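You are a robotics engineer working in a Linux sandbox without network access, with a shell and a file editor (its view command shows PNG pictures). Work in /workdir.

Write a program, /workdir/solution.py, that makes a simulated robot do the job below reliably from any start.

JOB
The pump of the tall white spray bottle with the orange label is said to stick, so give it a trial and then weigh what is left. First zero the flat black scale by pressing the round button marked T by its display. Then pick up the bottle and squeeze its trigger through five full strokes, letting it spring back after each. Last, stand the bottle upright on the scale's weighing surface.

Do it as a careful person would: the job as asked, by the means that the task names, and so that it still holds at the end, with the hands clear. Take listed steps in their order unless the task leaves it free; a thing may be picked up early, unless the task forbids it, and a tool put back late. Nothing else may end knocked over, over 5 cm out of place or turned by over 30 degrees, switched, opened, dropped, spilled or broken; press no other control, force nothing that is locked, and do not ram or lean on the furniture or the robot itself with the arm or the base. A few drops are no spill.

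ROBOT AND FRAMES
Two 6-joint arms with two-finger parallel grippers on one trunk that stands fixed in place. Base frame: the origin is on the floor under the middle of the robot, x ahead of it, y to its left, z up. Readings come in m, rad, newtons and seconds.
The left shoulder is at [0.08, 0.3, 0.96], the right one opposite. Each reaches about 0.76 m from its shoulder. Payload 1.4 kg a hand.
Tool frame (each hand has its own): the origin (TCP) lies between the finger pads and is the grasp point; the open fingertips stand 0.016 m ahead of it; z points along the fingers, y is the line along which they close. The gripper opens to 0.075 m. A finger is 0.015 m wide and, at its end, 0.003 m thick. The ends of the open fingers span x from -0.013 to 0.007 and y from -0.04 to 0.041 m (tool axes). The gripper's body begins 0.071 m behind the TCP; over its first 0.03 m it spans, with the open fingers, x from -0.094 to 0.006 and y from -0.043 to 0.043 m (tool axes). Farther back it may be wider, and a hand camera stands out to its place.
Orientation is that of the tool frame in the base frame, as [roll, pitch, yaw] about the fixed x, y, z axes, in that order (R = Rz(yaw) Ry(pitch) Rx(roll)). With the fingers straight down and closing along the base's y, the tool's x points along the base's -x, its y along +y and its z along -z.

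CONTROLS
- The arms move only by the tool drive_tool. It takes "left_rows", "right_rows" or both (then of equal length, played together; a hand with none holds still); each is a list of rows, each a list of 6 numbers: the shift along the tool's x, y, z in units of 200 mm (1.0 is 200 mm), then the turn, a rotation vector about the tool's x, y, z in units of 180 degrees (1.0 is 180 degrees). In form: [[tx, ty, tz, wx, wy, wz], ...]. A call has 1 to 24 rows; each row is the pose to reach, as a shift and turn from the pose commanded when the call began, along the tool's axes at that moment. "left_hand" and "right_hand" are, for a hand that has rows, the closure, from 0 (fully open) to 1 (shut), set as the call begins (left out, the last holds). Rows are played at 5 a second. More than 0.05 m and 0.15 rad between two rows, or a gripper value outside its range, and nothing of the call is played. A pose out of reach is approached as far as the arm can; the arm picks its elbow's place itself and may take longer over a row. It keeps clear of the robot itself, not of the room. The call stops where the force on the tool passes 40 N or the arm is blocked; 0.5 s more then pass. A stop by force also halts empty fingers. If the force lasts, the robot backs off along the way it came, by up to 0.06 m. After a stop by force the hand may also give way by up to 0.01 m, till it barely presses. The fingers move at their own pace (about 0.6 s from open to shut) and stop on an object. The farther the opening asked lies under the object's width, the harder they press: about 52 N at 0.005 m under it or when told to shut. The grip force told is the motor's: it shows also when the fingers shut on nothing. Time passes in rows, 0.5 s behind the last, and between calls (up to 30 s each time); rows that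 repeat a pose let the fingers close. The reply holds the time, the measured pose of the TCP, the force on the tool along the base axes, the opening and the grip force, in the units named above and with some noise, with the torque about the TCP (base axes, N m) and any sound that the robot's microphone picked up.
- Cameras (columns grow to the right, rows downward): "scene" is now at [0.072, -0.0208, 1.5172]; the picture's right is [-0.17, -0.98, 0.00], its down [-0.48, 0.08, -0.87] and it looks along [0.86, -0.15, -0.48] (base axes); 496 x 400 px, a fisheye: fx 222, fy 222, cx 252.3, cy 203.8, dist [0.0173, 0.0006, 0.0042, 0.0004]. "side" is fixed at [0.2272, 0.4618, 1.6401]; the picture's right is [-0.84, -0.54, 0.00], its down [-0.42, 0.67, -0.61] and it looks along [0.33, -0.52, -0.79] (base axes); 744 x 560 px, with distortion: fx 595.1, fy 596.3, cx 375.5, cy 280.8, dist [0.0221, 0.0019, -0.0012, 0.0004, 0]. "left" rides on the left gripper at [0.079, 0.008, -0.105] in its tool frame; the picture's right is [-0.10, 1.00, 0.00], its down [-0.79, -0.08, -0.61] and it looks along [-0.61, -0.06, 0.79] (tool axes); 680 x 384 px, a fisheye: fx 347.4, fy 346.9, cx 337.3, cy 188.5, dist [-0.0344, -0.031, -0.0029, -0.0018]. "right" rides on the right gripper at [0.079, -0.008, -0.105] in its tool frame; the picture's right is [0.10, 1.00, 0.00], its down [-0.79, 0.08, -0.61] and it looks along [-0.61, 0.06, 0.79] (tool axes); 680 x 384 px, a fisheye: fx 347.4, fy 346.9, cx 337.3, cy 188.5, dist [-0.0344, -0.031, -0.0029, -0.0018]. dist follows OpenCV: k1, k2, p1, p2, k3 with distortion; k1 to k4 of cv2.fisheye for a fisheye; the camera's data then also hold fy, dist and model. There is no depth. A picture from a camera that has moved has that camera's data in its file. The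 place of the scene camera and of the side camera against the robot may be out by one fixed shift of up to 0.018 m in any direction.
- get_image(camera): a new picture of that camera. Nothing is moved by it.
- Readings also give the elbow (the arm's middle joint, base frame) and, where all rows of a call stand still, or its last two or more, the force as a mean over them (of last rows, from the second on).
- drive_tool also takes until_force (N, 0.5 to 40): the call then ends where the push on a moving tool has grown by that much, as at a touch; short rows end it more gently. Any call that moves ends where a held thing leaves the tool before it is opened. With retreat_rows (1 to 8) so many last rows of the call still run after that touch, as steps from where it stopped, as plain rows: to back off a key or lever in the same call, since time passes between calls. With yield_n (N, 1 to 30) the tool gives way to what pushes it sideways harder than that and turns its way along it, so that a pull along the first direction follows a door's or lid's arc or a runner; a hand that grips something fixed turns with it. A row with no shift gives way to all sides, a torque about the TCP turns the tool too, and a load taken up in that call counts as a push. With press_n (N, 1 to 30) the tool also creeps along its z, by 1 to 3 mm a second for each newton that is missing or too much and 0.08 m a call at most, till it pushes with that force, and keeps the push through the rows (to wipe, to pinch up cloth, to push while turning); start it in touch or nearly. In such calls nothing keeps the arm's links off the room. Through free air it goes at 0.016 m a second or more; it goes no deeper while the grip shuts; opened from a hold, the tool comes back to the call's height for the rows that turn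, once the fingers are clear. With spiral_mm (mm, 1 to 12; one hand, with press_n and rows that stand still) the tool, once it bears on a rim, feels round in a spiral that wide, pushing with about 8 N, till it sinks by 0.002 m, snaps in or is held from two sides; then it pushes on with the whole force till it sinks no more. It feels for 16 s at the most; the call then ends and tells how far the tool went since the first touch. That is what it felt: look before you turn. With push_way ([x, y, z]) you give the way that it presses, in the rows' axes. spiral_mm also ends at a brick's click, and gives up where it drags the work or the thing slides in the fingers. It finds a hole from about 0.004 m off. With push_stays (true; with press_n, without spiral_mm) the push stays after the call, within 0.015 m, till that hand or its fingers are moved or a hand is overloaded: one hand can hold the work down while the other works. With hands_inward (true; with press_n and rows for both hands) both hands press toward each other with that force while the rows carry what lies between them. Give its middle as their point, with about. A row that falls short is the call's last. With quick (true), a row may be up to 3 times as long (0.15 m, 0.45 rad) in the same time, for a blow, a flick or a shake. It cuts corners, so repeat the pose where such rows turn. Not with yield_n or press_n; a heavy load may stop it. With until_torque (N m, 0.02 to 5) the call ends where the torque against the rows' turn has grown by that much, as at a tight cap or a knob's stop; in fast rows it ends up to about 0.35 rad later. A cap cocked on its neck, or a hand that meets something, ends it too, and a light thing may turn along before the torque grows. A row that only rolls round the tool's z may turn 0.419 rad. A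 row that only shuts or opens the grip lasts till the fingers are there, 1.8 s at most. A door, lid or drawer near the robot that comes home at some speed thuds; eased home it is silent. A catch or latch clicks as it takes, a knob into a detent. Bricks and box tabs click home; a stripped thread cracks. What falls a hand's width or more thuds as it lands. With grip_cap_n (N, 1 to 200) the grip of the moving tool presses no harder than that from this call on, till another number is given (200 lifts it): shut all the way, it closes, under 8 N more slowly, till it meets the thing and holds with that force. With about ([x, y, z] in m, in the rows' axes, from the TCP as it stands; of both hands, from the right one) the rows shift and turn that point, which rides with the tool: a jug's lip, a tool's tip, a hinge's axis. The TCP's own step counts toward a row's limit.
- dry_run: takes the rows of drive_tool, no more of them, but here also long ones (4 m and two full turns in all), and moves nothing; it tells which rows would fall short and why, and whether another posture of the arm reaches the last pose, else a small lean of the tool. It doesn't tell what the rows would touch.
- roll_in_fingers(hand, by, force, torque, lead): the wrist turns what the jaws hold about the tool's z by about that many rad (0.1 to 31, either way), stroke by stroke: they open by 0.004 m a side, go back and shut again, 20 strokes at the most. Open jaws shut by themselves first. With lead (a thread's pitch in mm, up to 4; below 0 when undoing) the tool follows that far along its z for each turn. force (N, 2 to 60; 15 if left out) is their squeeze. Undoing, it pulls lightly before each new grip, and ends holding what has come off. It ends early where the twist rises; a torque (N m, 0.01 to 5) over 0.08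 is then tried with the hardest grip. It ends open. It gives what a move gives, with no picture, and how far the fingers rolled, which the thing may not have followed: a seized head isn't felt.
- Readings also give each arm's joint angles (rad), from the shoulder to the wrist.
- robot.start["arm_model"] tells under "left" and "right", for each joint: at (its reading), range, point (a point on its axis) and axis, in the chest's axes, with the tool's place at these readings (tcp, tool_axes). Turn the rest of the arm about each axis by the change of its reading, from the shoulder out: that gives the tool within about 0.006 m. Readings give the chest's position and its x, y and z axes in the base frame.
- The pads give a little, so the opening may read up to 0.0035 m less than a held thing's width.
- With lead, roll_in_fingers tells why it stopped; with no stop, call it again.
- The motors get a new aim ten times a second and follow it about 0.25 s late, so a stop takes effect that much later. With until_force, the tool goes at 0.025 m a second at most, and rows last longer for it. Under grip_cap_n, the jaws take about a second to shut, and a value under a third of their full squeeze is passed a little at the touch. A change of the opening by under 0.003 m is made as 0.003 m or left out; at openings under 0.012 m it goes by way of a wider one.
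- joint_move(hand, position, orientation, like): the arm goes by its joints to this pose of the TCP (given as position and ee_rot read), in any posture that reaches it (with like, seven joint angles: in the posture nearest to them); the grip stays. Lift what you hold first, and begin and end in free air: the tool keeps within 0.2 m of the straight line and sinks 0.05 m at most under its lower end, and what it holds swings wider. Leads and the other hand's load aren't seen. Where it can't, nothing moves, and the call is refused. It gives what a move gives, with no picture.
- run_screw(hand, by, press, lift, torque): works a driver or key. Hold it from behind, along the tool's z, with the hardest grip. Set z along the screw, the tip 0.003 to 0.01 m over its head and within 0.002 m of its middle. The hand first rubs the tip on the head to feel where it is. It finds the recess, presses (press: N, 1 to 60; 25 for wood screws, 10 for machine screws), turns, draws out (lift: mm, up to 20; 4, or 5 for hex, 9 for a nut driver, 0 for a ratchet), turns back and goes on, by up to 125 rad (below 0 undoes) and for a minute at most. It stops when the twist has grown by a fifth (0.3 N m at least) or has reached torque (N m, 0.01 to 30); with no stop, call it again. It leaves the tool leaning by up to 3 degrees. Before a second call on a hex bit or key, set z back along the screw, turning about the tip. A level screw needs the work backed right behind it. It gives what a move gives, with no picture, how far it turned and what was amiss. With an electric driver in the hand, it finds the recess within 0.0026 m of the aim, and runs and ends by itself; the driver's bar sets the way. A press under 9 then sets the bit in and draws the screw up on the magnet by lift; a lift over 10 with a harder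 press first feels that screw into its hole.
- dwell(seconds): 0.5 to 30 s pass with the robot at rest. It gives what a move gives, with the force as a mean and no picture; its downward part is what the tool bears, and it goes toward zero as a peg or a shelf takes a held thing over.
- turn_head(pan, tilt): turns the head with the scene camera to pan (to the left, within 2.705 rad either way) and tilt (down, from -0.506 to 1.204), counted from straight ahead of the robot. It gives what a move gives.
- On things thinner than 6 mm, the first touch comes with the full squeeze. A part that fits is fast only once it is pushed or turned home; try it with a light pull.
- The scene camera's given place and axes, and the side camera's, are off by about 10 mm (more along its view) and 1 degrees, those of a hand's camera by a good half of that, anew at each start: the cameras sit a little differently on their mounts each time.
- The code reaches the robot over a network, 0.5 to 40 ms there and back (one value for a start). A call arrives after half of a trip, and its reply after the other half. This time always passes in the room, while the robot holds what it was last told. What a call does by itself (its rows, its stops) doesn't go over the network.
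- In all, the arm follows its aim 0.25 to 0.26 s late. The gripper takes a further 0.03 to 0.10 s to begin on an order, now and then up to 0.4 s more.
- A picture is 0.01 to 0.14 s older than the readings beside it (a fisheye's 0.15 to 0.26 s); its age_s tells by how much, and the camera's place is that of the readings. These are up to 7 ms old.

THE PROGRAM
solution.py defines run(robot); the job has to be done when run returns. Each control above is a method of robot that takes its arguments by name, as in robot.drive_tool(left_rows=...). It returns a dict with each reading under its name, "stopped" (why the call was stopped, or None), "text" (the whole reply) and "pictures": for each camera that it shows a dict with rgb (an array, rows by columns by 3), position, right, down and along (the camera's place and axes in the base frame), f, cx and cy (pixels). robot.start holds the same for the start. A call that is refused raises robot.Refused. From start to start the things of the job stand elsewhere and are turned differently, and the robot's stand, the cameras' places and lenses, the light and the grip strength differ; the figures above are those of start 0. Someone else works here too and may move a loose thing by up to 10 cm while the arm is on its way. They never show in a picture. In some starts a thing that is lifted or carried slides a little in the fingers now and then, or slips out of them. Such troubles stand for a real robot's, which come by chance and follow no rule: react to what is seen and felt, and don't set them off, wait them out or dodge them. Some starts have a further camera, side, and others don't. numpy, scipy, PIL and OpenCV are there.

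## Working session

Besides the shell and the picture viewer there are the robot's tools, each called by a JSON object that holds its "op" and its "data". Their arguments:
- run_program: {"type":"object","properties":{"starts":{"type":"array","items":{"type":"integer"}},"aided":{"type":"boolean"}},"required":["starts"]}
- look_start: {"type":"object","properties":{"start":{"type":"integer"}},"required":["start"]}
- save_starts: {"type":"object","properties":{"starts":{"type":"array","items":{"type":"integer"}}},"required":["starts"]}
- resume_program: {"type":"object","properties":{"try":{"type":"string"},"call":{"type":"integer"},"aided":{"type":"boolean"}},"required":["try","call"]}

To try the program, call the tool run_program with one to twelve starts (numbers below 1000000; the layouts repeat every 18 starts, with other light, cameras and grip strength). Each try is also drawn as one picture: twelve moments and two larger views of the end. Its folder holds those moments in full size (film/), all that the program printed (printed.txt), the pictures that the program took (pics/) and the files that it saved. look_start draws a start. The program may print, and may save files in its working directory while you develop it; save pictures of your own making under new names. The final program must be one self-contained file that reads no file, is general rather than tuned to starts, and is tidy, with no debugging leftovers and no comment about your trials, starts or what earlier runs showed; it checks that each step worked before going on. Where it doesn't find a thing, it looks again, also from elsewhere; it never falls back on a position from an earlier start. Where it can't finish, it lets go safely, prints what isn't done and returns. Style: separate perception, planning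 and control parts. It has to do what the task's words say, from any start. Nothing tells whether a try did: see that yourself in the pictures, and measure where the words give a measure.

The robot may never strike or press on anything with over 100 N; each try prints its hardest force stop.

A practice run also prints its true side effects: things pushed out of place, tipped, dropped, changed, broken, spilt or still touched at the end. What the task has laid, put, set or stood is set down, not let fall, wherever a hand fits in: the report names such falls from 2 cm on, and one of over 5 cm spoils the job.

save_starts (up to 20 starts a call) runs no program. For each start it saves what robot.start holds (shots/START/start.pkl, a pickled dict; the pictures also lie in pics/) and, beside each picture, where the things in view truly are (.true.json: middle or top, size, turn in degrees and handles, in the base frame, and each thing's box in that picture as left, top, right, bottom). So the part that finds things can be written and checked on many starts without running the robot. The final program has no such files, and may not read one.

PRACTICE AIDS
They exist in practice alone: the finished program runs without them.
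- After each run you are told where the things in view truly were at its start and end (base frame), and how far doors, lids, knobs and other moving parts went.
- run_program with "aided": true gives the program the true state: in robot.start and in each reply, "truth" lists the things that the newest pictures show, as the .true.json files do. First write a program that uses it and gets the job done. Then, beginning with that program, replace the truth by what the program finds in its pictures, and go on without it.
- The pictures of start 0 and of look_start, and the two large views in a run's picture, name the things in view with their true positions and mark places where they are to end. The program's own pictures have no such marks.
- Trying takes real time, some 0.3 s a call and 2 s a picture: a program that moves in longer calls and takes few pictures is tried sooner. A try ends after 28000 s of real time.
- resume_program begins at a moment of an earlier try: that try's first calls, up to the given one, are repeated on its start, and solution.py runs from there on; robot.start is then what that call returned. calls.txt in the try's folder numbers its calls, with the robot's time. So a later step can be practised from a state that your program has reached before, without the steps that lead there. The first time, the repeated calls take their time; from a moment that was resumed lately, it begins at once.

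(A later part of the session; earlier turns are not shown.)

```bash
cd /workdir; mkdir -p v; cat > mont.py <<'E'
import pickle,cv2,numpy as np,sys
def ld(s): return pickle.load(open(f'shots/{s}/start.pkl','rb'))
ims=[ld(s)['pictures']['scene']['rgb'] for s in range(12)]
m=np.vstack([np.hstack(ims[i*4:i*4+4]) for i in range(3)])
cv2.imwrite('v/m1.png',m[...,::-1])
ims=[ld(s)['pictures']['side']['rgb'] for s in range(1,7)]
ims=[cv2.resize(i,(744,560)) for i in ims]
m=np.vstack([np.hstack(ims[i*3:i*3+3]) for i in range(2)])
cv2.imwrite('v/m2.png',m[...,::-1])
for s in range(18):
    d=ld(s)
    for c in ['scene','side','left','right']:
        p=d['pictures'][c]; print(s,c,p['rgb'].shape,p['position'].round(3),p['along'].round(2),p['f'],p['cx'],p['cy'],p['model'],p['dist'])
E
python3 mont.py
```

```text
0 scene (400, 496, 3) [ 0.072 -0.021  1.517] [ 0.86 -0.15 -0.48] 222.0 252.3 203.8 fisheye [0.0173 0.0006 0.0042 0.0004]
0 side (560, 744, 3) [0.227 0.462 1.64 ] [ 0.33 -0.52 -0.79] 595.1 375.5 280.8 radial [ 0.0221  0.0019 -0.0012  0.0004  0.    ]
0 left (384, 680, 3) [0.316 0.308 0.997] [ 0.6  -0.07 -0.8 ] 347.4 337.3 188.5 fisheye [-0.0344 -0.031  -0.0029 -0.0018]
0 right (384, 680, 3) [ 0.319 -0.308  0.99 ] [ 0.61  0.07 -0.79] 347.4 337.3 188.5 fisheye [-0.0344 -0.031  -0.0029 -0.0018]
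1 scene (400, 496, 3) [ 0.063 -0.009  1.494] [ 0.76 -0.06 -0.65] 222.0 252.3 203.8 fisheye [0.0173 0.0006 0.0042 0.0004]
1 side (560, 744, 3) [0.349 0.535 1.631] [ 0.22 -0.62 -0.76] 531.1 375.5 280.8 radial [ 0.0221  0.0019 -0.0012  0.0004  0.    ]
1 left (384, 680, 3) [0.318 0.307 0.99 ] [ 0.62 -0.06 -0.78] 347.4 337.3 188.5 fisheye [-0.0344 -0.031  -0.0029 -0.0018]
1 right (384, 680, 3) [ 0.318 -0.307  0.989] [ 0.61  0.06 -0.79] 347.4 337.3 188.5 fisheye [-0.0344 -0.031  -0.0029 -0.0018]
2 scene (400, 496, 3) [ 0.042 -0.038  1.474] [ 0.57 -0.25 -0.78] 222.0 252.3 203.8 fisheye [0.0173 0.0006 0.0042 0.0004]
2 side (560, 744, 3) [0.771 0.524 1.58 ] [-0.33 -0.65 -0.69] 754.1 375.5 280.8 radial [ 0.0221  0.0019 -0.0012  0.0004  0.    ]
2 left (384, 680, 3) [0.315 0.308 0.994] [ 0.6  -0.07 -0.8 ] 347.4 337.3 188.5 fisheye [-0.0344 -0.031  -0.0029 -0.0018]
2 right (384, 680, 3) [ 0.317 -0.309  0.99 ] [ 0.61  0.06 -0.79] 347.4 337.3 188.5 fisheye [-0.0344 -0.031  -0.0029 -0.0018]
3 scene (400, 496, 3) [ 0.034 -0.024  1.461] [ 0.48 -0.14 -0.86] 222.0 252.3 203.8 fisheye [0.0173 0.0006 0.0042 0.0004]
3 side (560, 744, 3) [0.353 0.529 1.642] [ 0.24 -0.66 -0.71] 686.8 375.5 280.8 radial [ 0.0221  0.0019 -0.0012  0.0004  0.    ]
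3 left (384, 680, 3) [0.319 0.31  0.991] [ 0.61 -0.05 -0.79] 347.4 337.3 188.5 fisheye [-0.0344 -0.031  -0.0029 -0.0018]
3 right (384, 680, 3) [ 0.319 -0.311  0.99 ] [ 0.61  0.05 -0.79] 347.4 337.3 188.5 fisheye [-0.0344 -0.031  -0.0029 -0.0018]
4 scene (400, 496, 3) [ 0.039 -0.01   1.463] [ 0.52 -0.06 -0.86] 222.0 252.3 203.8 fisheye [0.0173 0.0006 0.0042 0.0004]
4 side (560, 744, 3) [0.288 0.438 1.688] [ 0.23 -0.53 -0.82] 529.8 375.5 280.8 radial [ 0.0221  0.0019 -0.0012  0.0004  0.    ]
4 left (384, 680, 3) [0.319 0.309 0.99 ] [ 0.61 -0.07 -0.79] 347.4 337.3 188.5 fisheye [-0.0344 -0.031  -0.0029 -0.0018]
4 right (384, 680, 3) [ 0.318 -0.31   0.991] [ 0.6   0.06 -0.8 ] 347.4 337.3 188.5 fisheye [-0.0344 -0.031  -0.0029 -0.0018]
5 scene (400, 496, 3) [ 0.077 -0.008  1.53 ] [ 0.92 -0.06 -0.39] 222.0 252.3 203.8 fisheye [0.0173 0.0006 0.0042 0.0004]
5 side (560, 744, 3) [ 1.003 -0.452  1.453] [-0.64  0.59 -0.5 ] 754.1 375.5 280.8 radial [ 0.0221  0.0019 -0.0012  0.0004  0.    ]
5 left (384, 680, 3) [0.318 0.31  0.99 ] [ 0.61 -0.06 -0.79] 347.4 337.3 188.5 fisheye [-0.0344 -0.031  -0.0029 -0.0018]
5 right (384, 680, 3) [ 0.318 -0.307  0.991] [ 0.61  0.07 -0.79] 347.4 337.3 188.5 fisheye [-0.0344 -0.031  -0.0029 -0.0018]
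6 scene (400, 496, 3) [ 0.033 -0.034  1.463] [ 0.48 -0.2  -0.85] 222.0 252.3 203.8 fisheye [0.0173 0.0006 0.0042 0.0004]
6 side (560, 744, 3) [1.041 0.202 1.593] [-0.62 -0.36 -0.7 ] 754.1 375.5 280.8 radial [ 0.0221  0.0019 -0.0012  0.0004  0.    ]
6 left (384, 680, 3) [0.319 0.308 0.99 ] [ 0.61 -0.06 -0.79] 347.4 337.3 188.5 fisheye [-0.0344 -0.031  -0.0029 -0.0018]
6 right (384, 680, 3) [ 0.319 -0.307  0.99 ] [ 0.61  0.06 -0.79] 347.4 337.3 188.5 fisheye [-0.0344 -0.031  -0.0029 -0.0018]
7 scene (400, 496, 3) [ 0.07  -0.032  1.52 ] [ 0.85 -0.24 -0.47] 222.0 252.3 203.8 fisheye [0.0173 0.0006 0.0042 0.0004]
7 side (560, 744, 3) [0.181 0.706 1.901] [ 0.28 -0.58 -0.76] 754.1 375.5 280.8 radial [ 0.0221  0.0019 -0.0012  0.0004  0.    ]
7 left (384, 680, 3) [0.317 0.307 0.996] [ 0.6  -0.06 -0.8 ] 347.4 337.3 188.5 fisheye [-0.0344 -0.031  -0.0029 -0.0018]
7 right (384, 680, 3) [ 0.318 -0.308  0.988] [ 0.61  0.06 -0.79] 347.4 337.3 188.5 fisheye [-0.0344 -0.031  -0.0029 -0.0018]
8 scene (400, 496, 3) [ 0.05  -0.04   1.484] [ 0.64 -0.27 -0.72] 222.0 252.3 203.8 fisheye [0.0173 0.0006 0.0042 0.0004]
8 side (560, 744, 3) [ 0.013 -0.556  1.929] [ 0.46  0.43 -0.78] 754.1 375.5 280.8 radial [ 0.0221  0.0019 -0.0012  0.0004  0.    ]
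8 left (384, 680, 3) [0.318 0.309 0.99 ] [ 0.61 -0.06 -0.79] 347.4 337.3 188.5 fisheye [-0.0344 -0.031  -0.0029 -0.0018]
8 right (384, 680, 3) [ 0.318 -0.311  0.99 ] [ 0.61  0.05 -0.79] 347.4 337.3 188.5 fisheye [-0.0344 -0.031  -0.0029 -0.0018]
9 scene (400, 496, 3) [ 0.07  -0.034  1.519] [ 0.85 -0.25 -0.47] 222.0 252.3 203.8 fisheye [0.0173 0.0006 0.0042 0.0004]
9 side (560, 744, 3) [0.518 0.657 1.526] [ 0.01 -0.79 -0.62] 706.0 375.5 280.8 radial [ 0.0221  0.0019 -0.0012  0.0004  0.    ]
9 left (384, 680, 3) [0.319 0.309 0.989] [ 0.62 -0.06 -0.79] 347.4 337.3 188.5 fisheye [-0.0344 -0.031  -0.0029 -0.0018]
9 right (384, 680, 3) [ 0.319 -0.308  0.988] [ 0.61  0.07 -0.79] 347.4 337.3 188.5 fisheye [-0.0344 -0.031  -0.0029 -0.0018]
10 scene (400, 496, 3) [ 0.074 -0.03   1.535] [ 0.91 -0.23 -0.35] 222.0 252.3 203.8 fisheye [0.0173 0.0006 0.0042 0.0004]
10 side (560, 744, 3) [0.262 0.38  1.716] [ 0.36 -0.54 -0.76] 754.1 375.5 280.8 radial [ 0.0221  0.0019 -0.0012  0.0004  0.    ]
10 left (384, 680, 3) [0.318 0.309 0.99 ] [ 0.61 -0.06 -0.79] 347.4 337.3 188.5 fisheye [-0.0344 -0.031  -0.0029 -0.0018]
10 right (384, 680, 3) [ 0.319 -0.309  0.99 ] [ 0.61  0.06 -0.79] 347.4 337.3 188.5 fisheye [-0.0344 -0.031  -0.0029 -0.0018]
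11 scene (400, 496, 3) [ 0.053 -0.036  1.487] [ 0.67 -0.25 -0.7 ] 222.0 252.3 203.8 fisheye [0.0173 0.0006 0.0042 0.0004]
11 side (560, 744, 3) [0.585 0.469 1.69 ] [-0.14 -0.55 -0.82] 754.1 375.5 280.8 radial [ 0.0221  0.0019 -0.0012  0.0004  0.    ]
11 left (384, 680, 3) [0.319 0.31  0.99 ] [ 0.62 -0.06 -0.79] 347.4 337.3 188.5 fisheye [-0.0344 -0.031  -0.0029 -0.0018]
11 right (384, 680, 3) [ 0.32  -0.307  0.991] [ 0.62  0.06 -0.78] 347.4 337.3 188.5 fisheye [-0.0344 -0.031  -0.0029 -0.0018]
12 scene (400, 496, 3) [0.059 0.021 1.49 ] [ 0.72  0.14 -0.68] 222.0 252.3 203.8 fisheye [0.0173 0.0006 0.0042 0.0004]
12 side (560, 744, 3) [0.724 0.995 1.678] [-0.13 -0.84 -0.53] 754.1 375.5 280.8 radial [ 0.0221  0.0019 -0.0012  0.0004  0.    ]
12 left (384, 680, 3) [0.318 0.309 0.99 ] [ 0.61 -0.05 -0.79] 347.4 337.3 188.5 fisheye [-0.0344 -0.031  -0.0029 -0.0018]
12 right (384, 680, 3) [ 0.317 -0.31   0.991] [ 0.6   0.06 -0.8 ] 347.4 337.3 188.5 fisheye [-0.0344 -0.031  -0.0029 -0.0018]
13 scene (400, 496, 3) [0.063 0.023 1.497] [ 0.76  0.16 -0.63] 222.0 252.3 203.8 fisheye [0.0173 0.0006 0.0042 0.0004]
13 side (560, 744, 3) [0.908 0.882 1.704] [-0.32 -0.74 -0.58] 754.1 375.5 280.8 radial [ 0.0221  0.0019 -0.0012  0.0004  0.    ]
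13 left (384, 680, 3) [0.317 0.309 0.99 ] [ 0.61 -0.06 -0.79] 347.4 337.3 188.5 fisheye [-0.0344 -0.031  -0.0029 -0.0018]
13 right (384, 680, 3) [ 0.317 -0.309  0.99 ] [ 0.61  0.07 -0.79] 347.4 337.3 188.5 fisheye [-0.0344 -0.031  -0.0029 -0.0018]
14 scene (400, 496, 3) [ 0.04  -0.004  1.464] [ 0.53 -0.03 -0.85] 222.0 252.3 203.8 fisheye [0.0173 0.0006 0.0042 0.0004]
14 side (560, 744, 3) [0.186 0.462 1.641] [ 0.32 -0.58 -0.75] 522.5 375.5 280.8 radial [ 0.0221  0.0019 -0.0012  0.0004  0.    ]
14 left (384, 680, 3) [0.317 0.308 0.99 ] [ 0.61 -0.06 -0.79] 347.4 337.3 188.5 fisheye [-0.0344 -0.031  -0.0029 -0.0018]
14 right (384, 680, 3) [ 0.226 -0.308  0.99 ] [ 0.61  0.06 -0.79] 347.4 337.3 188.5 fisheye [-0.0344 -0.031  -0.0029 -0.0018]
15 scene (400, 496, 3) [ 0.072 -0.037  1.531] [ 0.88 -0.27 -0.39] 222.0 252.3 203.8 fisheye [0.0173 0.0006 0.0042 0.0004]
15 side (560, 744, 3) [0.517 0.48  1.708] [ 0.01 -0.64 -0.77] 754.1 375.5 280.8 radial [ 0.0221  0.0019 -0.0012  0.0004  0.    ]
15 left (384, 680, 3) [0.318 0.308 0.99 ] [ 0.61 -0.06 -0.79] 347.4 337.3 188.5 fisheye [-0.0344 -0.031  -0.0029 -0.0018]
15 right (384, 680, 3) [ 0.318 -0.307  0.99 ] [ 0.61  0.06 -0.79] 347.4 337.3 188.5 fisheye [-0.0344 -0.031  -0.0029 -0.0018]
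16 scene (400, 496, 3) [ 0.04  -0.022  1.466] [ 0.54 -0.13 -0.83] 222.0 252.3 203.8 fisheye [0.0173 0.0006 0.0042 0.0004]
16 side (560, 744, 3) [0.212 0.438 1.651] [ 0.35 -0.48 -0.8 ] 600.0 375.5 280.8 radial [ 0.0221  0.0019 -0.0012  0.0004  0.    ]
16 left (384, 680, 3) [0.318 0.31  0.992] [ 0.61 -0.07 -0.79] 347.4 337.3 188.5 fisheye [-0.0344 -0.031  -0.0029 -0.0018]
16 right (384, 680, 3) [ 0.32  -0.307  0.991] [ 0.61  0.06 -0.79] 347.4 337.3 188.5 fisheye [-0.0344 -0.031  -0.0029 -0.0018]
17 scene (400, 496, 3) [7.300e-02 1.000e-03 1.514e+00] [ 0.86  0.01 -0.51] 222.0 252.3 203.8 fisheye [0.0173 0.0006 0.0042 0.0004]
17 side (560, 744, 3) [ 0.186 -0.466  1.612] [ 0.41  0.54 -0.73] 529.3 375.5 280.8 radial [ 0.0221  0.0019 -0.0012  0.0004  0.    ]
17 left (384, 680, 3) [0.318 0.305 0.989] [ 0.61 -0.07 -0.79] 347.4 337.3 188.5 fisheye [-0.0344 -0.031  -0.0029 -0.0018]
17 right (384, 680, 3) [ 0.318 -0.31   0.99 ] [ 0.61  0.06 -0.79] 347.4 337.3 188.5 fisheye [-0.0344 -0.031  -0.0029 -0.0018]
```

View /workdir/v/m1.png

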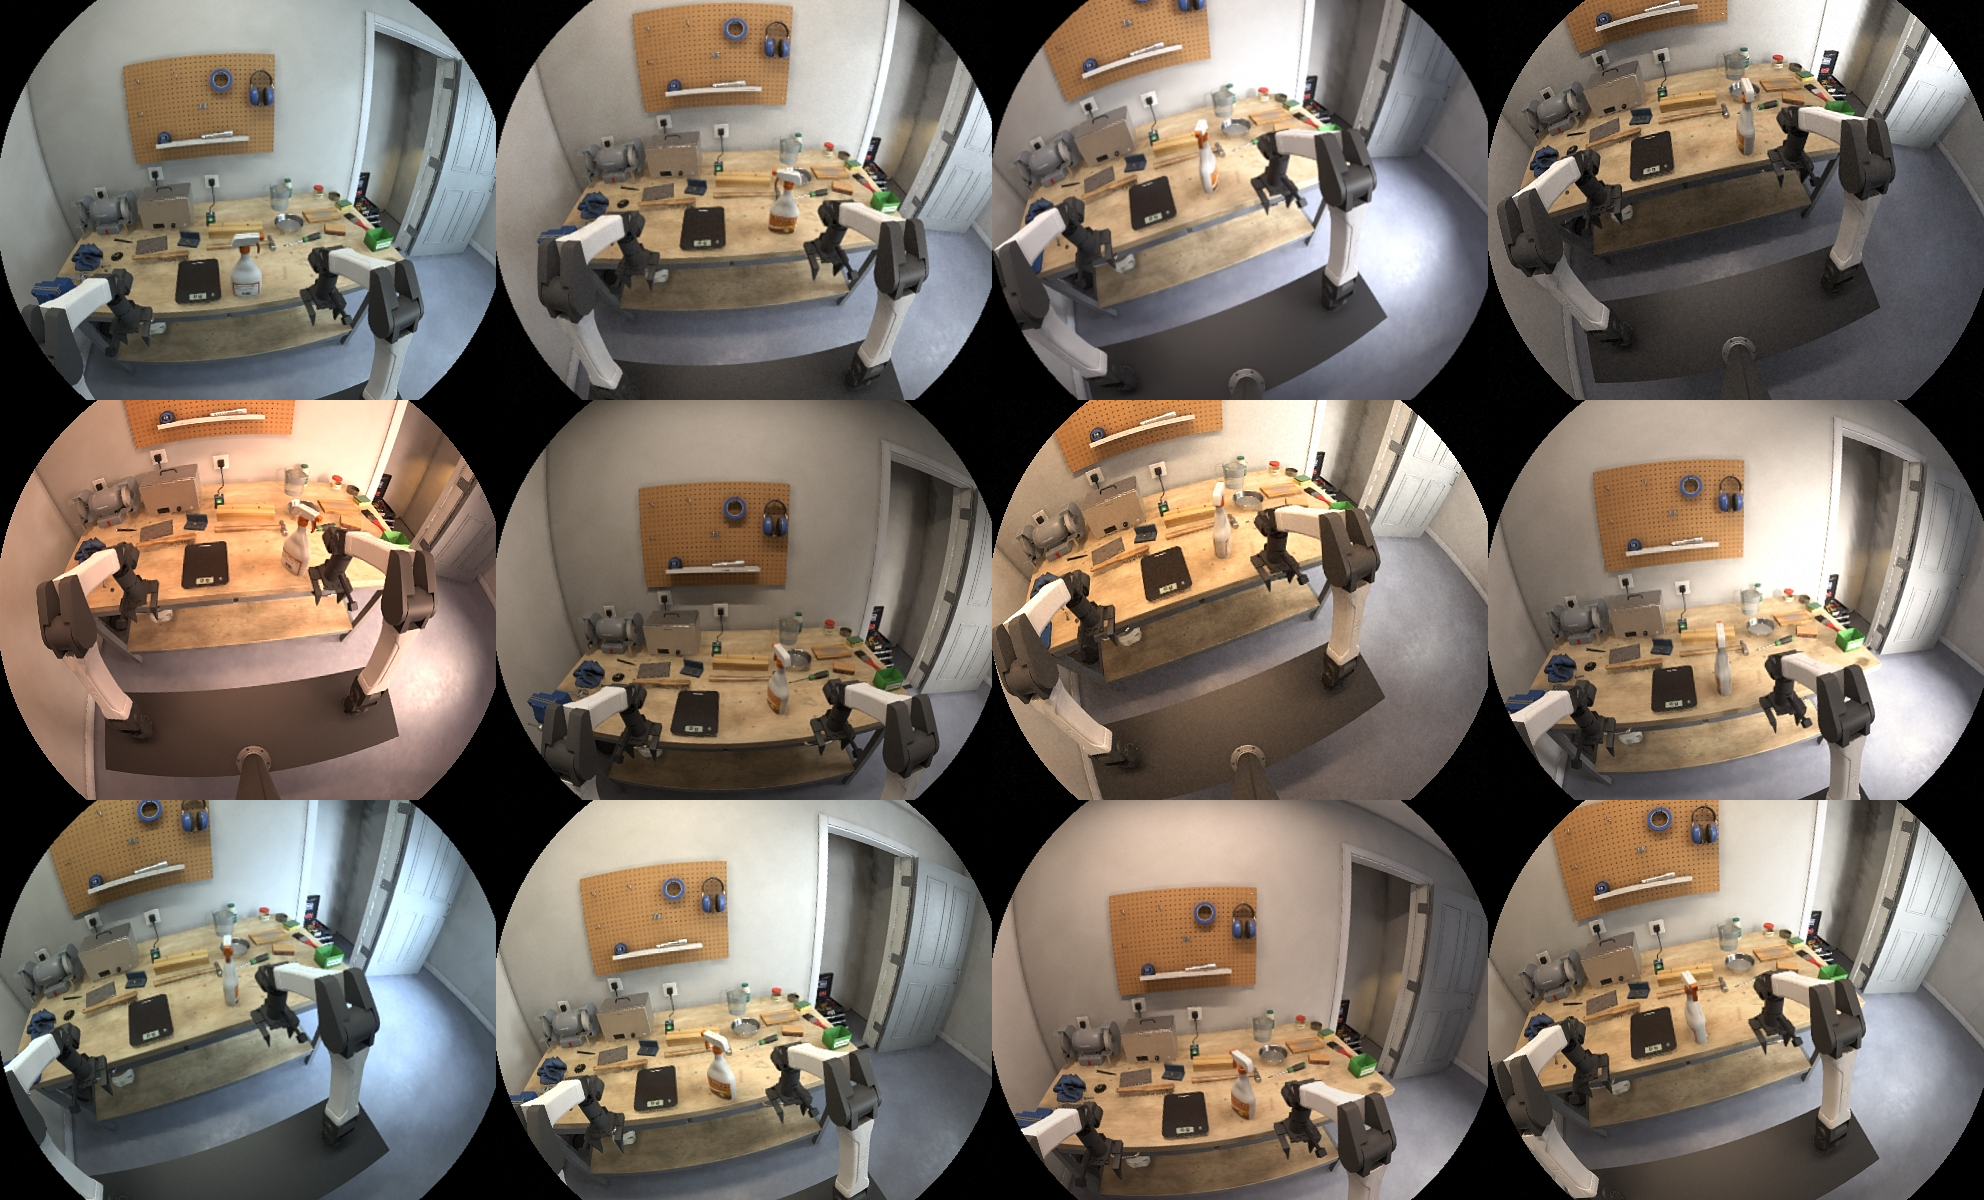

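View /workdir/v/m2.png

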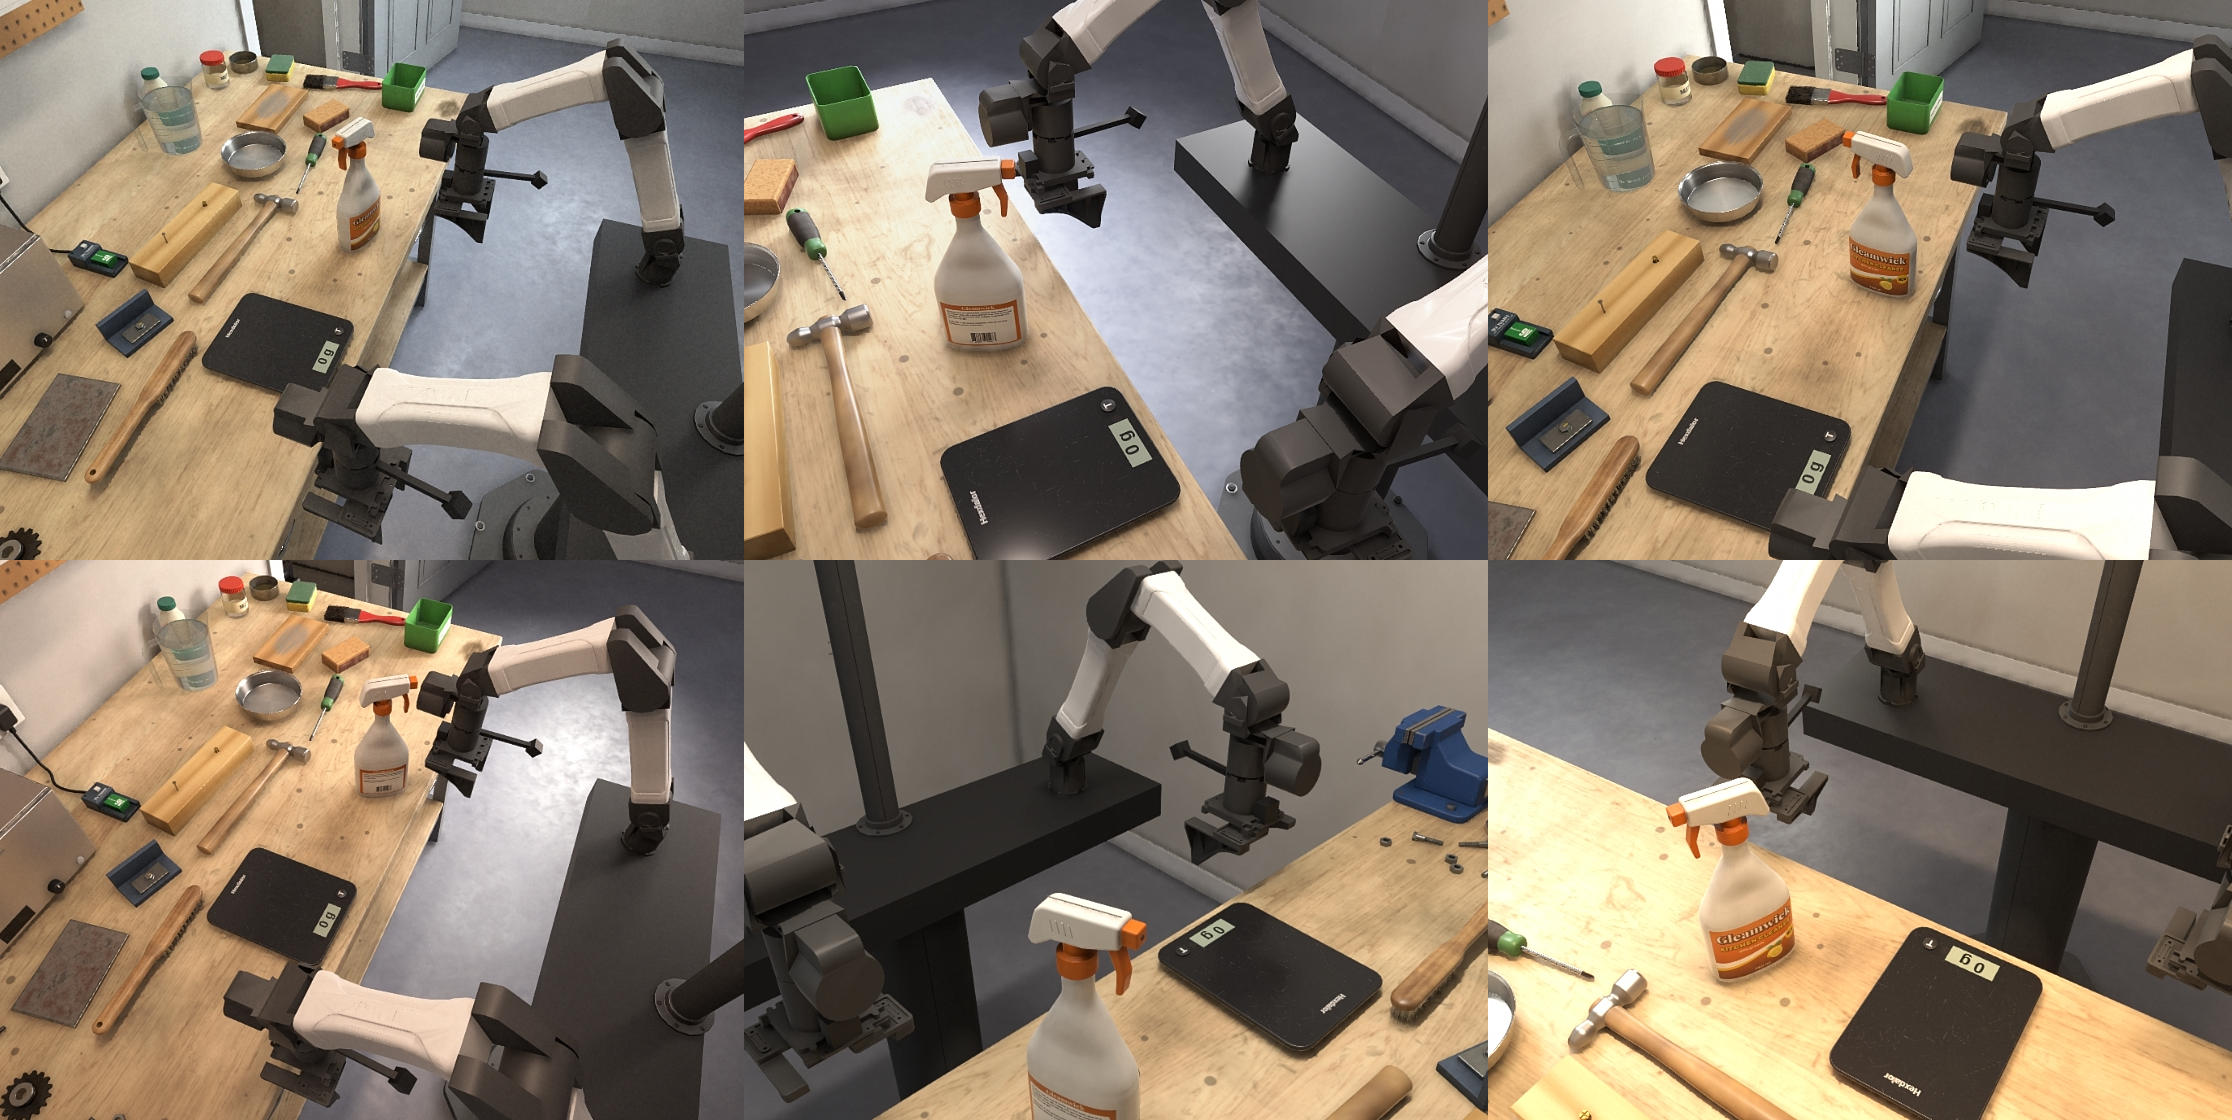

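```bash
cd /workdir; cat > crop.py <<'E'
import pickle,cv2,numpy as np,sys,json
def ld(s): return pickle.load(open(f'shots/{s}/start.pkl','rb'))
out=[]
for s in [2,3,5,6,9,11,13,15]:
    im=ld(s)['pictures']['side']['rgb']
    t=[t for t in json.load(open(f'shots/{s}/pics/000_side.true.json'))['things'] if t['name']=='spray bottle'][0]
    l,tp,r,b=t['box']; cx=(l+r)//2; 
    im=cv2.copyMakeBorder(im,200,200,200,200,cv2.BORDER_CONSTANT)
    c=im[tp+200-10:tp+200+230,cx+200-80:cx+200+80]
    out.append(cv2.resize(c,None,fx=3,fy=3,interpolation=cv2.INTER_CUBIC))
m=np.vstack([np.hstack(out[:4]),np.hstack(out[4:])])
cv2.imwrite('v/c.png',m[...,::-1])
d=ld(3)
cv2.imwrite('v/h.png',cv2.resize(np.vstack([d['pictures']['left']['rgb'],d['pictures']['right']['rgb']]),None,fx=1.8,fy=1.8)[...,::-1])
E
python3 crop.py
```

```text
(no output)
```

View /workdir/v/c.png

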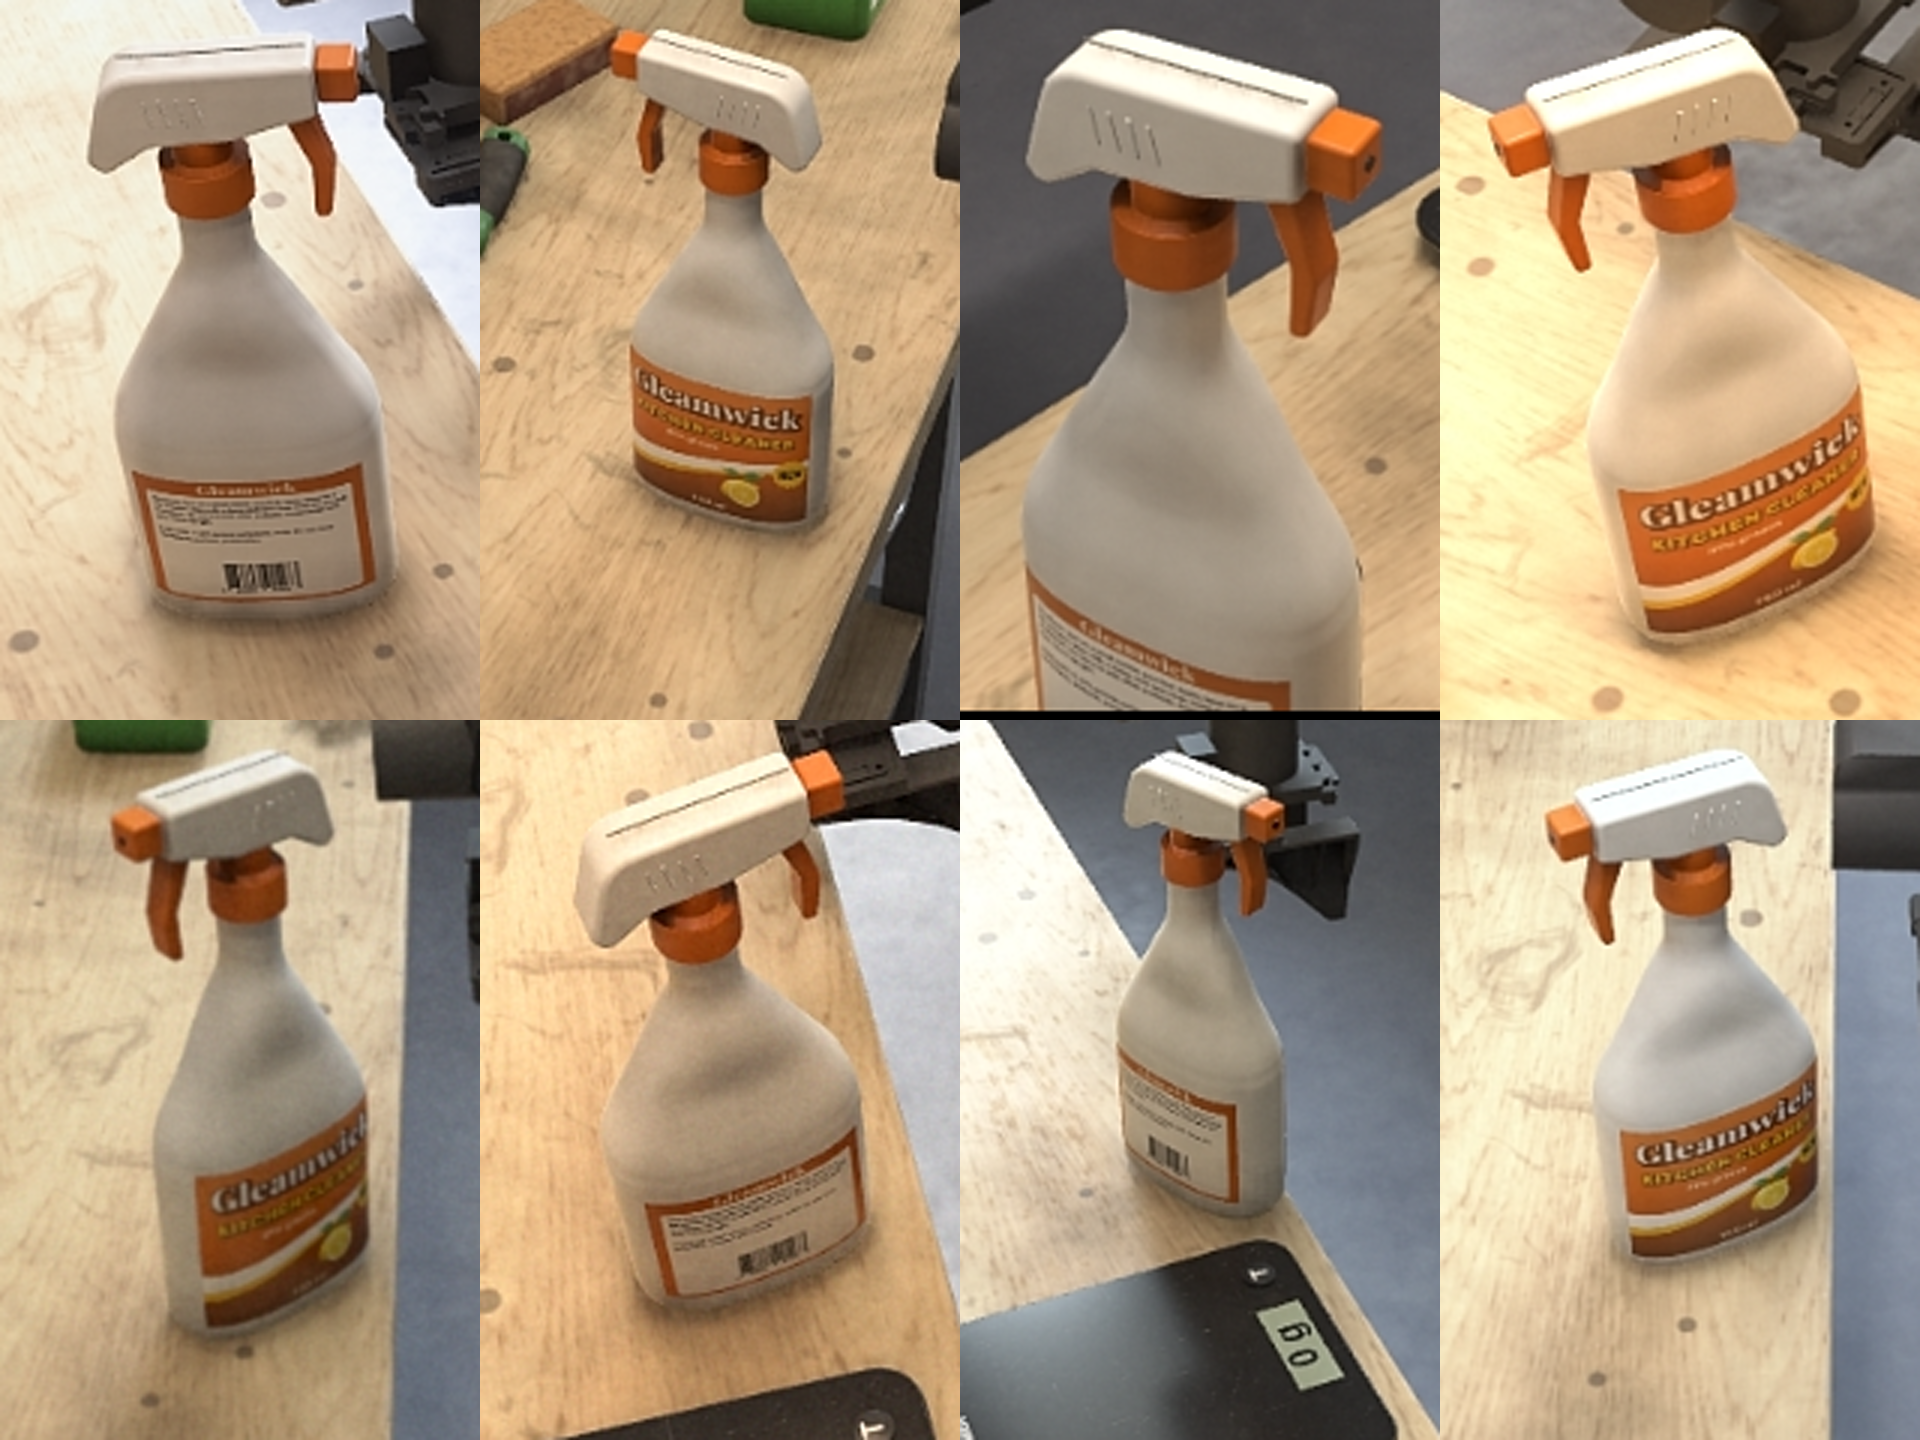

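View /workdir/v/h.png

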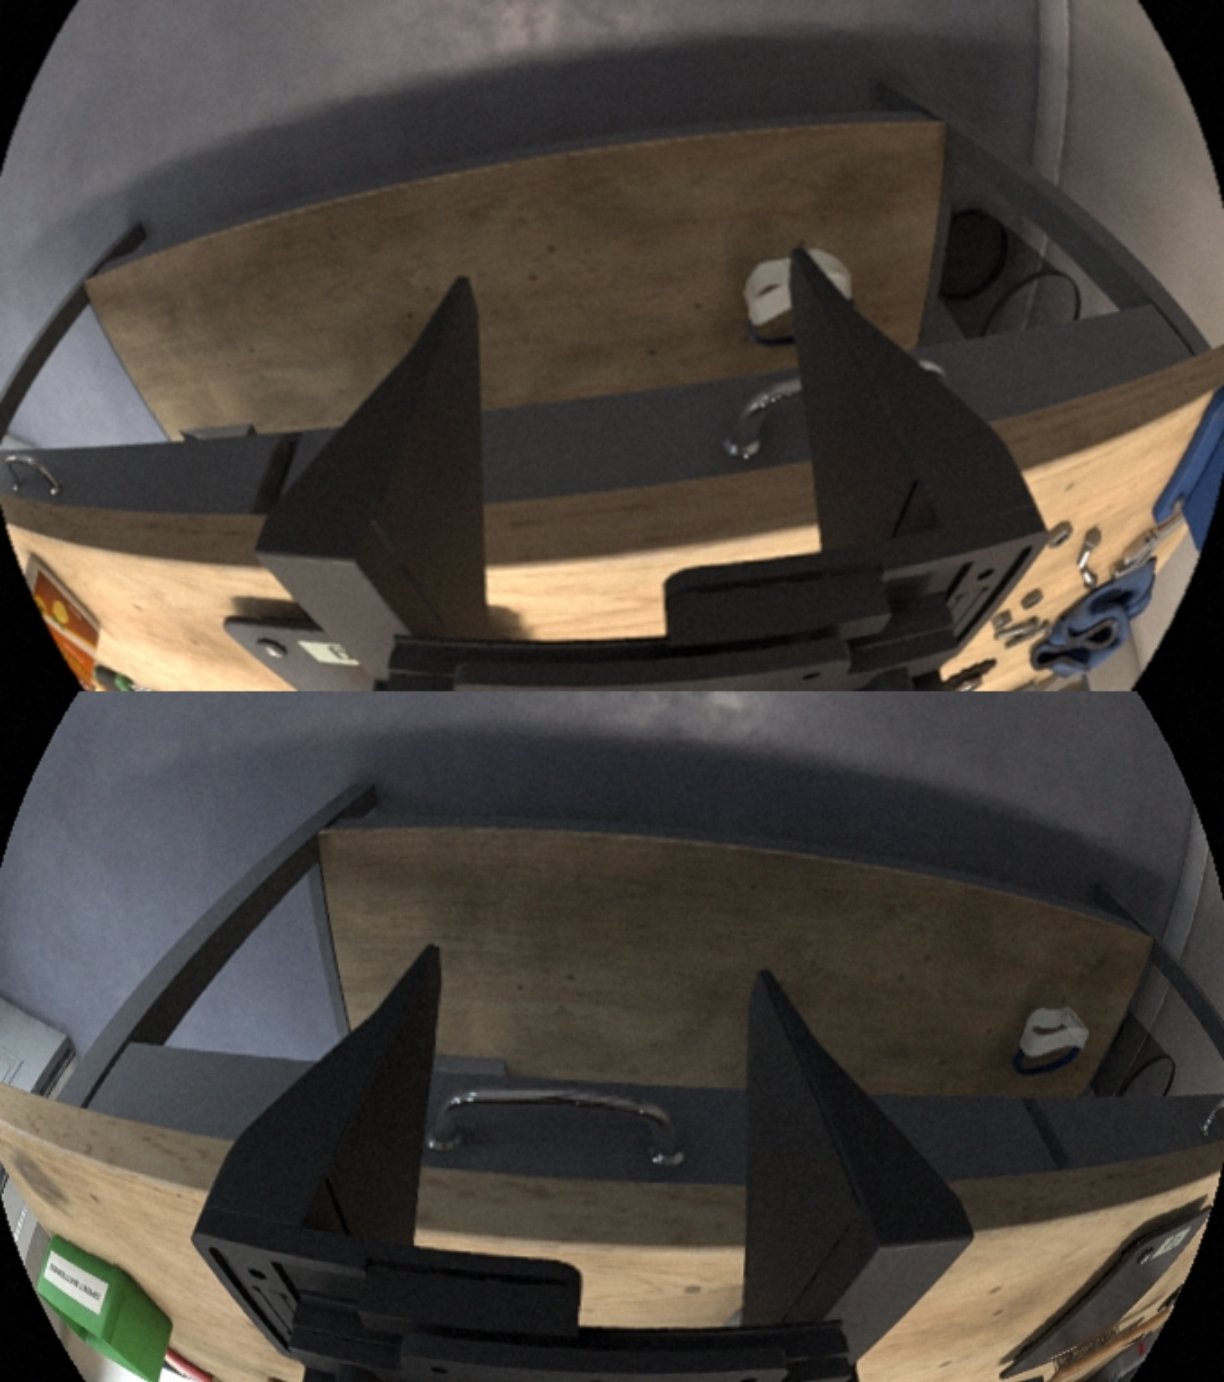

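```bash
cd /workdir; mkdir -p dev; cat > dev/kin.py <<'E'
import numpy as np
from scipy.spatial.transform import Rotation as Rot
def pose(p,R):
    T=np.eye(4);T[:3,:3]=R;T[:3,3]=p;return T
def rv(v): return Rot.from_rotvec(v).as_matrix()
def hand_axes(az,pitch,roll=0):
    """fingers point along azimuth az, pitch below the horizontal"""
    z=np.array([np.cos(az)*np.cos(pitch),np.sin(az)*np.cos(pitch),-np.sin(pitch)])
    y=np.array([-np.sin(az),np.cos(az),0]); x=np.cross(y,z)
    return np.c_[x,y,z]@rv([0,0,roll])
class Arm:
    def __init__(s,m,chest):
        k=[i for i in range(7) if np.linalg.norm(m['axis'][i])>0.5]; s.k=k
        s.at=np.array(m['at'])[k]; s.rng=np.array(m['range'])[k]
        s.pt=np.array(m['point'])[k]+chest; a=np.array(m['axis'])[k]; s.ax=a/np.linalg.norm(a,axis=1)[:,None]
        R=np.array(m['tool_axes']).T
        s.T0=pose(np.array(m['tcp'])+chest,Rot.from_matrix(R).as_matrix())
    def fk(s,q):
        T=np.eye(4);P=[];A=[]
        for i in range(6):
            P.append(T[:3,:3]@s.pt[i]+T[:3,3]);A.append(T[:3,:3]@s.ax[i])
            R=rv(s.ax[i]*(q[i]-s.at[i])); T=T@pose(s.pt[i]-R@s.pt[i],R)
        return T@s.T0,np.array(P),np.array(A)
    def ik(s,Tt,q=None,n=60):
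        q=s.at.copy() if q is None else q.copy()
        for _ in range(n):
            T,P,A=s.fk(q)
            e=np.r_[Tt[:3,3]-T[:3,3],0.2*Rot.from_matrix(Tt[:3,:3]@T[:3,:3].T).as_rotvec()]
            if np.linalg.norm(e)<1e-4: break
            J=np.r_[np.cross(A,T[:3,3]-P).T,0.2*A.T]
            d=np.linalg.solve(J.T@J+1e-4*np.eye(6),J.T@e); d*=min(1,0.4/np.abs(d).max())
            q=np.clip(q+d,s.rng[:,0],s.rng[:,1])
        return q,np.linalg.norm(e)
E
cat > dev/t1.py <<'E'
import pickle,sys; sys.path.insert(0,'dev')
from kin import *
np.set_printoptions(precision=3,suppress=True,linewidth=200)
d=pickle.load(open('shots/0/start.pkl','rb'))
A={h:Arm(d['arm_model'][h],np.array(d['chest position'])) for h in('left','right')}
r=np.radians
T,P,Ax=A['right'].fk(A['right'].at); print(T); print((P-T[:3,3])@T[:3,:3])
for p in [(0.725,-0.04),(0.697,-0.187),(0.64,-0.15),(0.554,-0.284),(0.556,-0.068),(0.5,0),(0.78,-0.04)]:
  for z in (0.97,1.05):
    for pit in (0,20,35):
        ok=[az for az in range(-90,121,10) if A['right'].ik(pose([*p,z],hand_axes(r(az),r(pit))))[1]<1e-3]
        print(p,z,pit,(ok[0],ok[-1]) if ok else None)
print('button')
for p in [(0.529,-0.005),(0.579,-0.005),(0.629,0.045),(0.579,0.095)]:
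    for h in A:
        sh=A[h].pt[0]; az=np.arctan2(p[1]-sh[1],p[0]-sh[0])
        print(p,h,[pit for pit in range(30,91,5) if A[h].ik(pose([*p,0.93],hand_axes(az,r(pit))))[1]<1e-3])
print('pan')
for p in [(0.733,0.1),(0.683,0.15),(0.633,0.05)]:
    for h in A:
      for z in (0.99,1.07,1.10):
        for pit in (0,10,20):
          ok=[az for az in range(-90,121,5) if A[h].ik(pose([*p,z],hand_axes(r(az),r(pit))))[1]<1e-3]
          print(p,h,z,pit,(ok[0],ok[-1]) if ok else None)
E
python3 dev/t1.py
```

```text
[[-1.     0.001  0.003  0.398]
 [ 0.001  1.     0.008 -0.3  ]
 [-0.003  0.008 -1.     0.885]
 [ 0.     0.     0.     1.   ]]
[[ 0.338  0.    -0.036]
 [ 0.318  0.001 -0.077]
 [ 0.198  0.002 -0.312]
 [-0.044  0.001 -0.24 ]
 [-0.084 -0.    -0.166]
 [-0.044  0.    -0.131]]
(0.725, -0.04) 0.97 0 (-20, 60)
(0.725, -0.04) 0.97 20 (0, 40)
(0.725, -0.04) 0.97 35 None
(0.725, -0.04) 1.05 0 (-10, 60)
(0.725, -0.04) 1.05 20 None
(0.725, -0.04) 1.05 35 None
(0.697, -0.187) 0.97 0 (-50, 70)
(0.697, -0.187) 0.97 20 (-40, 60)
(0.697, -0.187) 0.97 35 (-20, 40)
(0.697, -0.187) 1.05 0 (-50, 70)
(0.697, -0.187) 1.05 20 (-30, 50)
(0.697, -0.187) 1.05 35 None
(0.64, -0.15) 0.97 0 (-50, 80)
(0.64, -0.15) 0.97 20 (-40, 70)
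(0.64, -0.15) 0.97 35 (-30, 60)
(0.64, -0.15) 1.05 0 (-50, 80)
(0.64, -0.15) 1.05 20 (-40, 70)
(0.64, -0.15) 1.05 35 (-20, 50)
(0.554, -0.284) 0.97 0 (-60, 70)
(0.554, -0.284) 0.97 20 (-70, 70)
(0.554, -0.284) 0.97 35 (-70, 70)
(0.554, -0.284) 1.05 0 (-60, 70)
(0.554, -0.284) 1.05 20 (-60, 70)
(0.554, -0.284) 1.05 35 (-60, 60)
(0.556, -0.068) 0.97 0 (-40, 90)
(0.556, -0.068) 0.97 20 (-40, 90)
(0.556, -0.068) 0.97 35 (-40, 90)
(0.556, -0.068) 1.05 0 (-40, 90)
(0.556, -0.068) 1.05 20 (-30, 90)
(0.556, -0.068) 1.05 35 (-20, 70)
(0.5, 0) 0.97 0 (-30, 100)
(0.5, 0) 0.97 20 (-30, 100)
(0.5, 0) 0.97 35 (-30, 100)
(0.5, 0) 1.05 0 (-30, 100)
(0.5, 0) 1.05 20 (-30, 100)
(0.5, 0) 1.05 35 (-20, 90)
(0.78, -0.04) 0.97 0 (10, 30)
(0.78, -0.04) 0.97 20 None
(0.78, -0.04) 0.97 35 None
(0.78, -0.04) 1.05 0 None
(0.78, -0.04) 1.05 20 None
(0.78, -0.04) 1.05 35 None
button
(0.529, -0.005) left [30, 35, 40, 45, 50, 55, 60]
(0.529, -0.005) right [30, 35, 40, 45, 50, 55, 60, 65]
(0.579, -0.005) left [30, 35, 40, 45, 50, 55]
(0.579, -0.005) right [30, 35, 40, 45, 50, 55]
(0.629, 0.045) left [30, 35, 40, 45, 50]
(0.629, 0.045) right [30, 35, 40]
(0.579, 0.095) left [30, 35, 40, 45, 50, 55, 60]
(0.579, 0.095) right [30, 35, 40]
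pan
(0.733, 0.1) left 0.99 0 (-65, 30)
(0.733, 0.1) left 0.99 10 (-55, 20)
(0.733, 0.1) left 0.99 20 (-40, 10)
(0.733, 0.1) left 1.07 0 (-55, 25)
(0.733, 0.1) left 1.07 10 (-45, 10)
(0.733, 0.1) left 1.07 20 None
(0.733, 0.1) left 1.1 0 (-50, 20)
(0.733, 0.1) left 1.1 10 (-35, 0)
(0.733, 0.1) left 1.1 20 None
(0.733, 0.1) right 0.99 0 None
(0.733, 0.1) right 0.99 10 None
(0.733, 0.1) right 0.99 20 None
(0.733, 0.1) right 1.07 0 None
(0.733, 0.1) right 1.07 10 None
(0.733, 0.1) right 1.07 20 None
(0.733, 0.1) right 1.1 0 None
(0.733, 0.1) right 1.1 10 None
(0.733, 0.1) right 1.1 20 None
(0.683, 0.15) left 0.99 0 (-80, 55)
(0.683, 0.15) left 0.99 10 (-70, 45)
(0.683, 0.15) left 0.99 20 (-65, 35)
(0.683, 0.15) left 1.07 0 (-75, 50)
(0.683, 0.15) left 1.07 10 (-65, 35)
(0.683, 0.15) left 1.07 20 (-50, 25)
(0.683, 0.15) left 1.1 0 (-70, 45)
(0.683, 0.15) left 1.1 10 (-60, 30)
(0.683, 0.15) left 1.1 20 (-45, 15)
(0.683, 0.15) right 0.99 0 (25, 45)
(0.683, 0.15) right 0.99 10 None
(0.683, 0.15) right 0.99 20 None
(0.683, 0.15) right 1.07 0 None
(0.683, 0.15) right 1.07 10 None
(0.683, 0.15) right 1.07 20 None
(0.683, 0.15) right 1.1 0 None
(0.683, 0.15) right 1.1 10 None
(0.683, 0.15) right 1.1 20 None
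(0.633, 0.05) left 0.99 0 (-90, 45)
(0.633, 0.05) left 0.99 10 (-85, 40)
(0.633, 0.05) left 0.99 20 (-75, 30)
(0.633, 0.05) left 1.07 0 (-90, 45)
(0.633, 0.05) left 1.07 10 (-80, 30)
(0.633, 0.05) left 1.07 20 (-65, 20)
(0.633, 0.05) left 1.1 0 (-85, 40)
(0.633, 0.05) left 1.1 10 (-75, 25)
(0.633, 0.05) left 1.1 20 (-60, 15)
(0.633, 0.05) right 0.99 0 (-25, 90)
(0.633, 0.05) right 0.99 10 (-20, 80)
(0.633, 0.05) right 0.99 20 (-10, 70)
(0.633, 0.05) right 1.07 0 (-20, 85)
(0.633, 0.05) right 1.07 10 (-10, 70)
(0.633, 0.05) right 1.07 20 (10, 55)
(0.633, 0.05) right 1.1 0 (-15, 80)
(0.633, 0.05) right 1.1 10 (-5, 65)
(0.633, 0.05) right 1.1 20 (20, 40)
```

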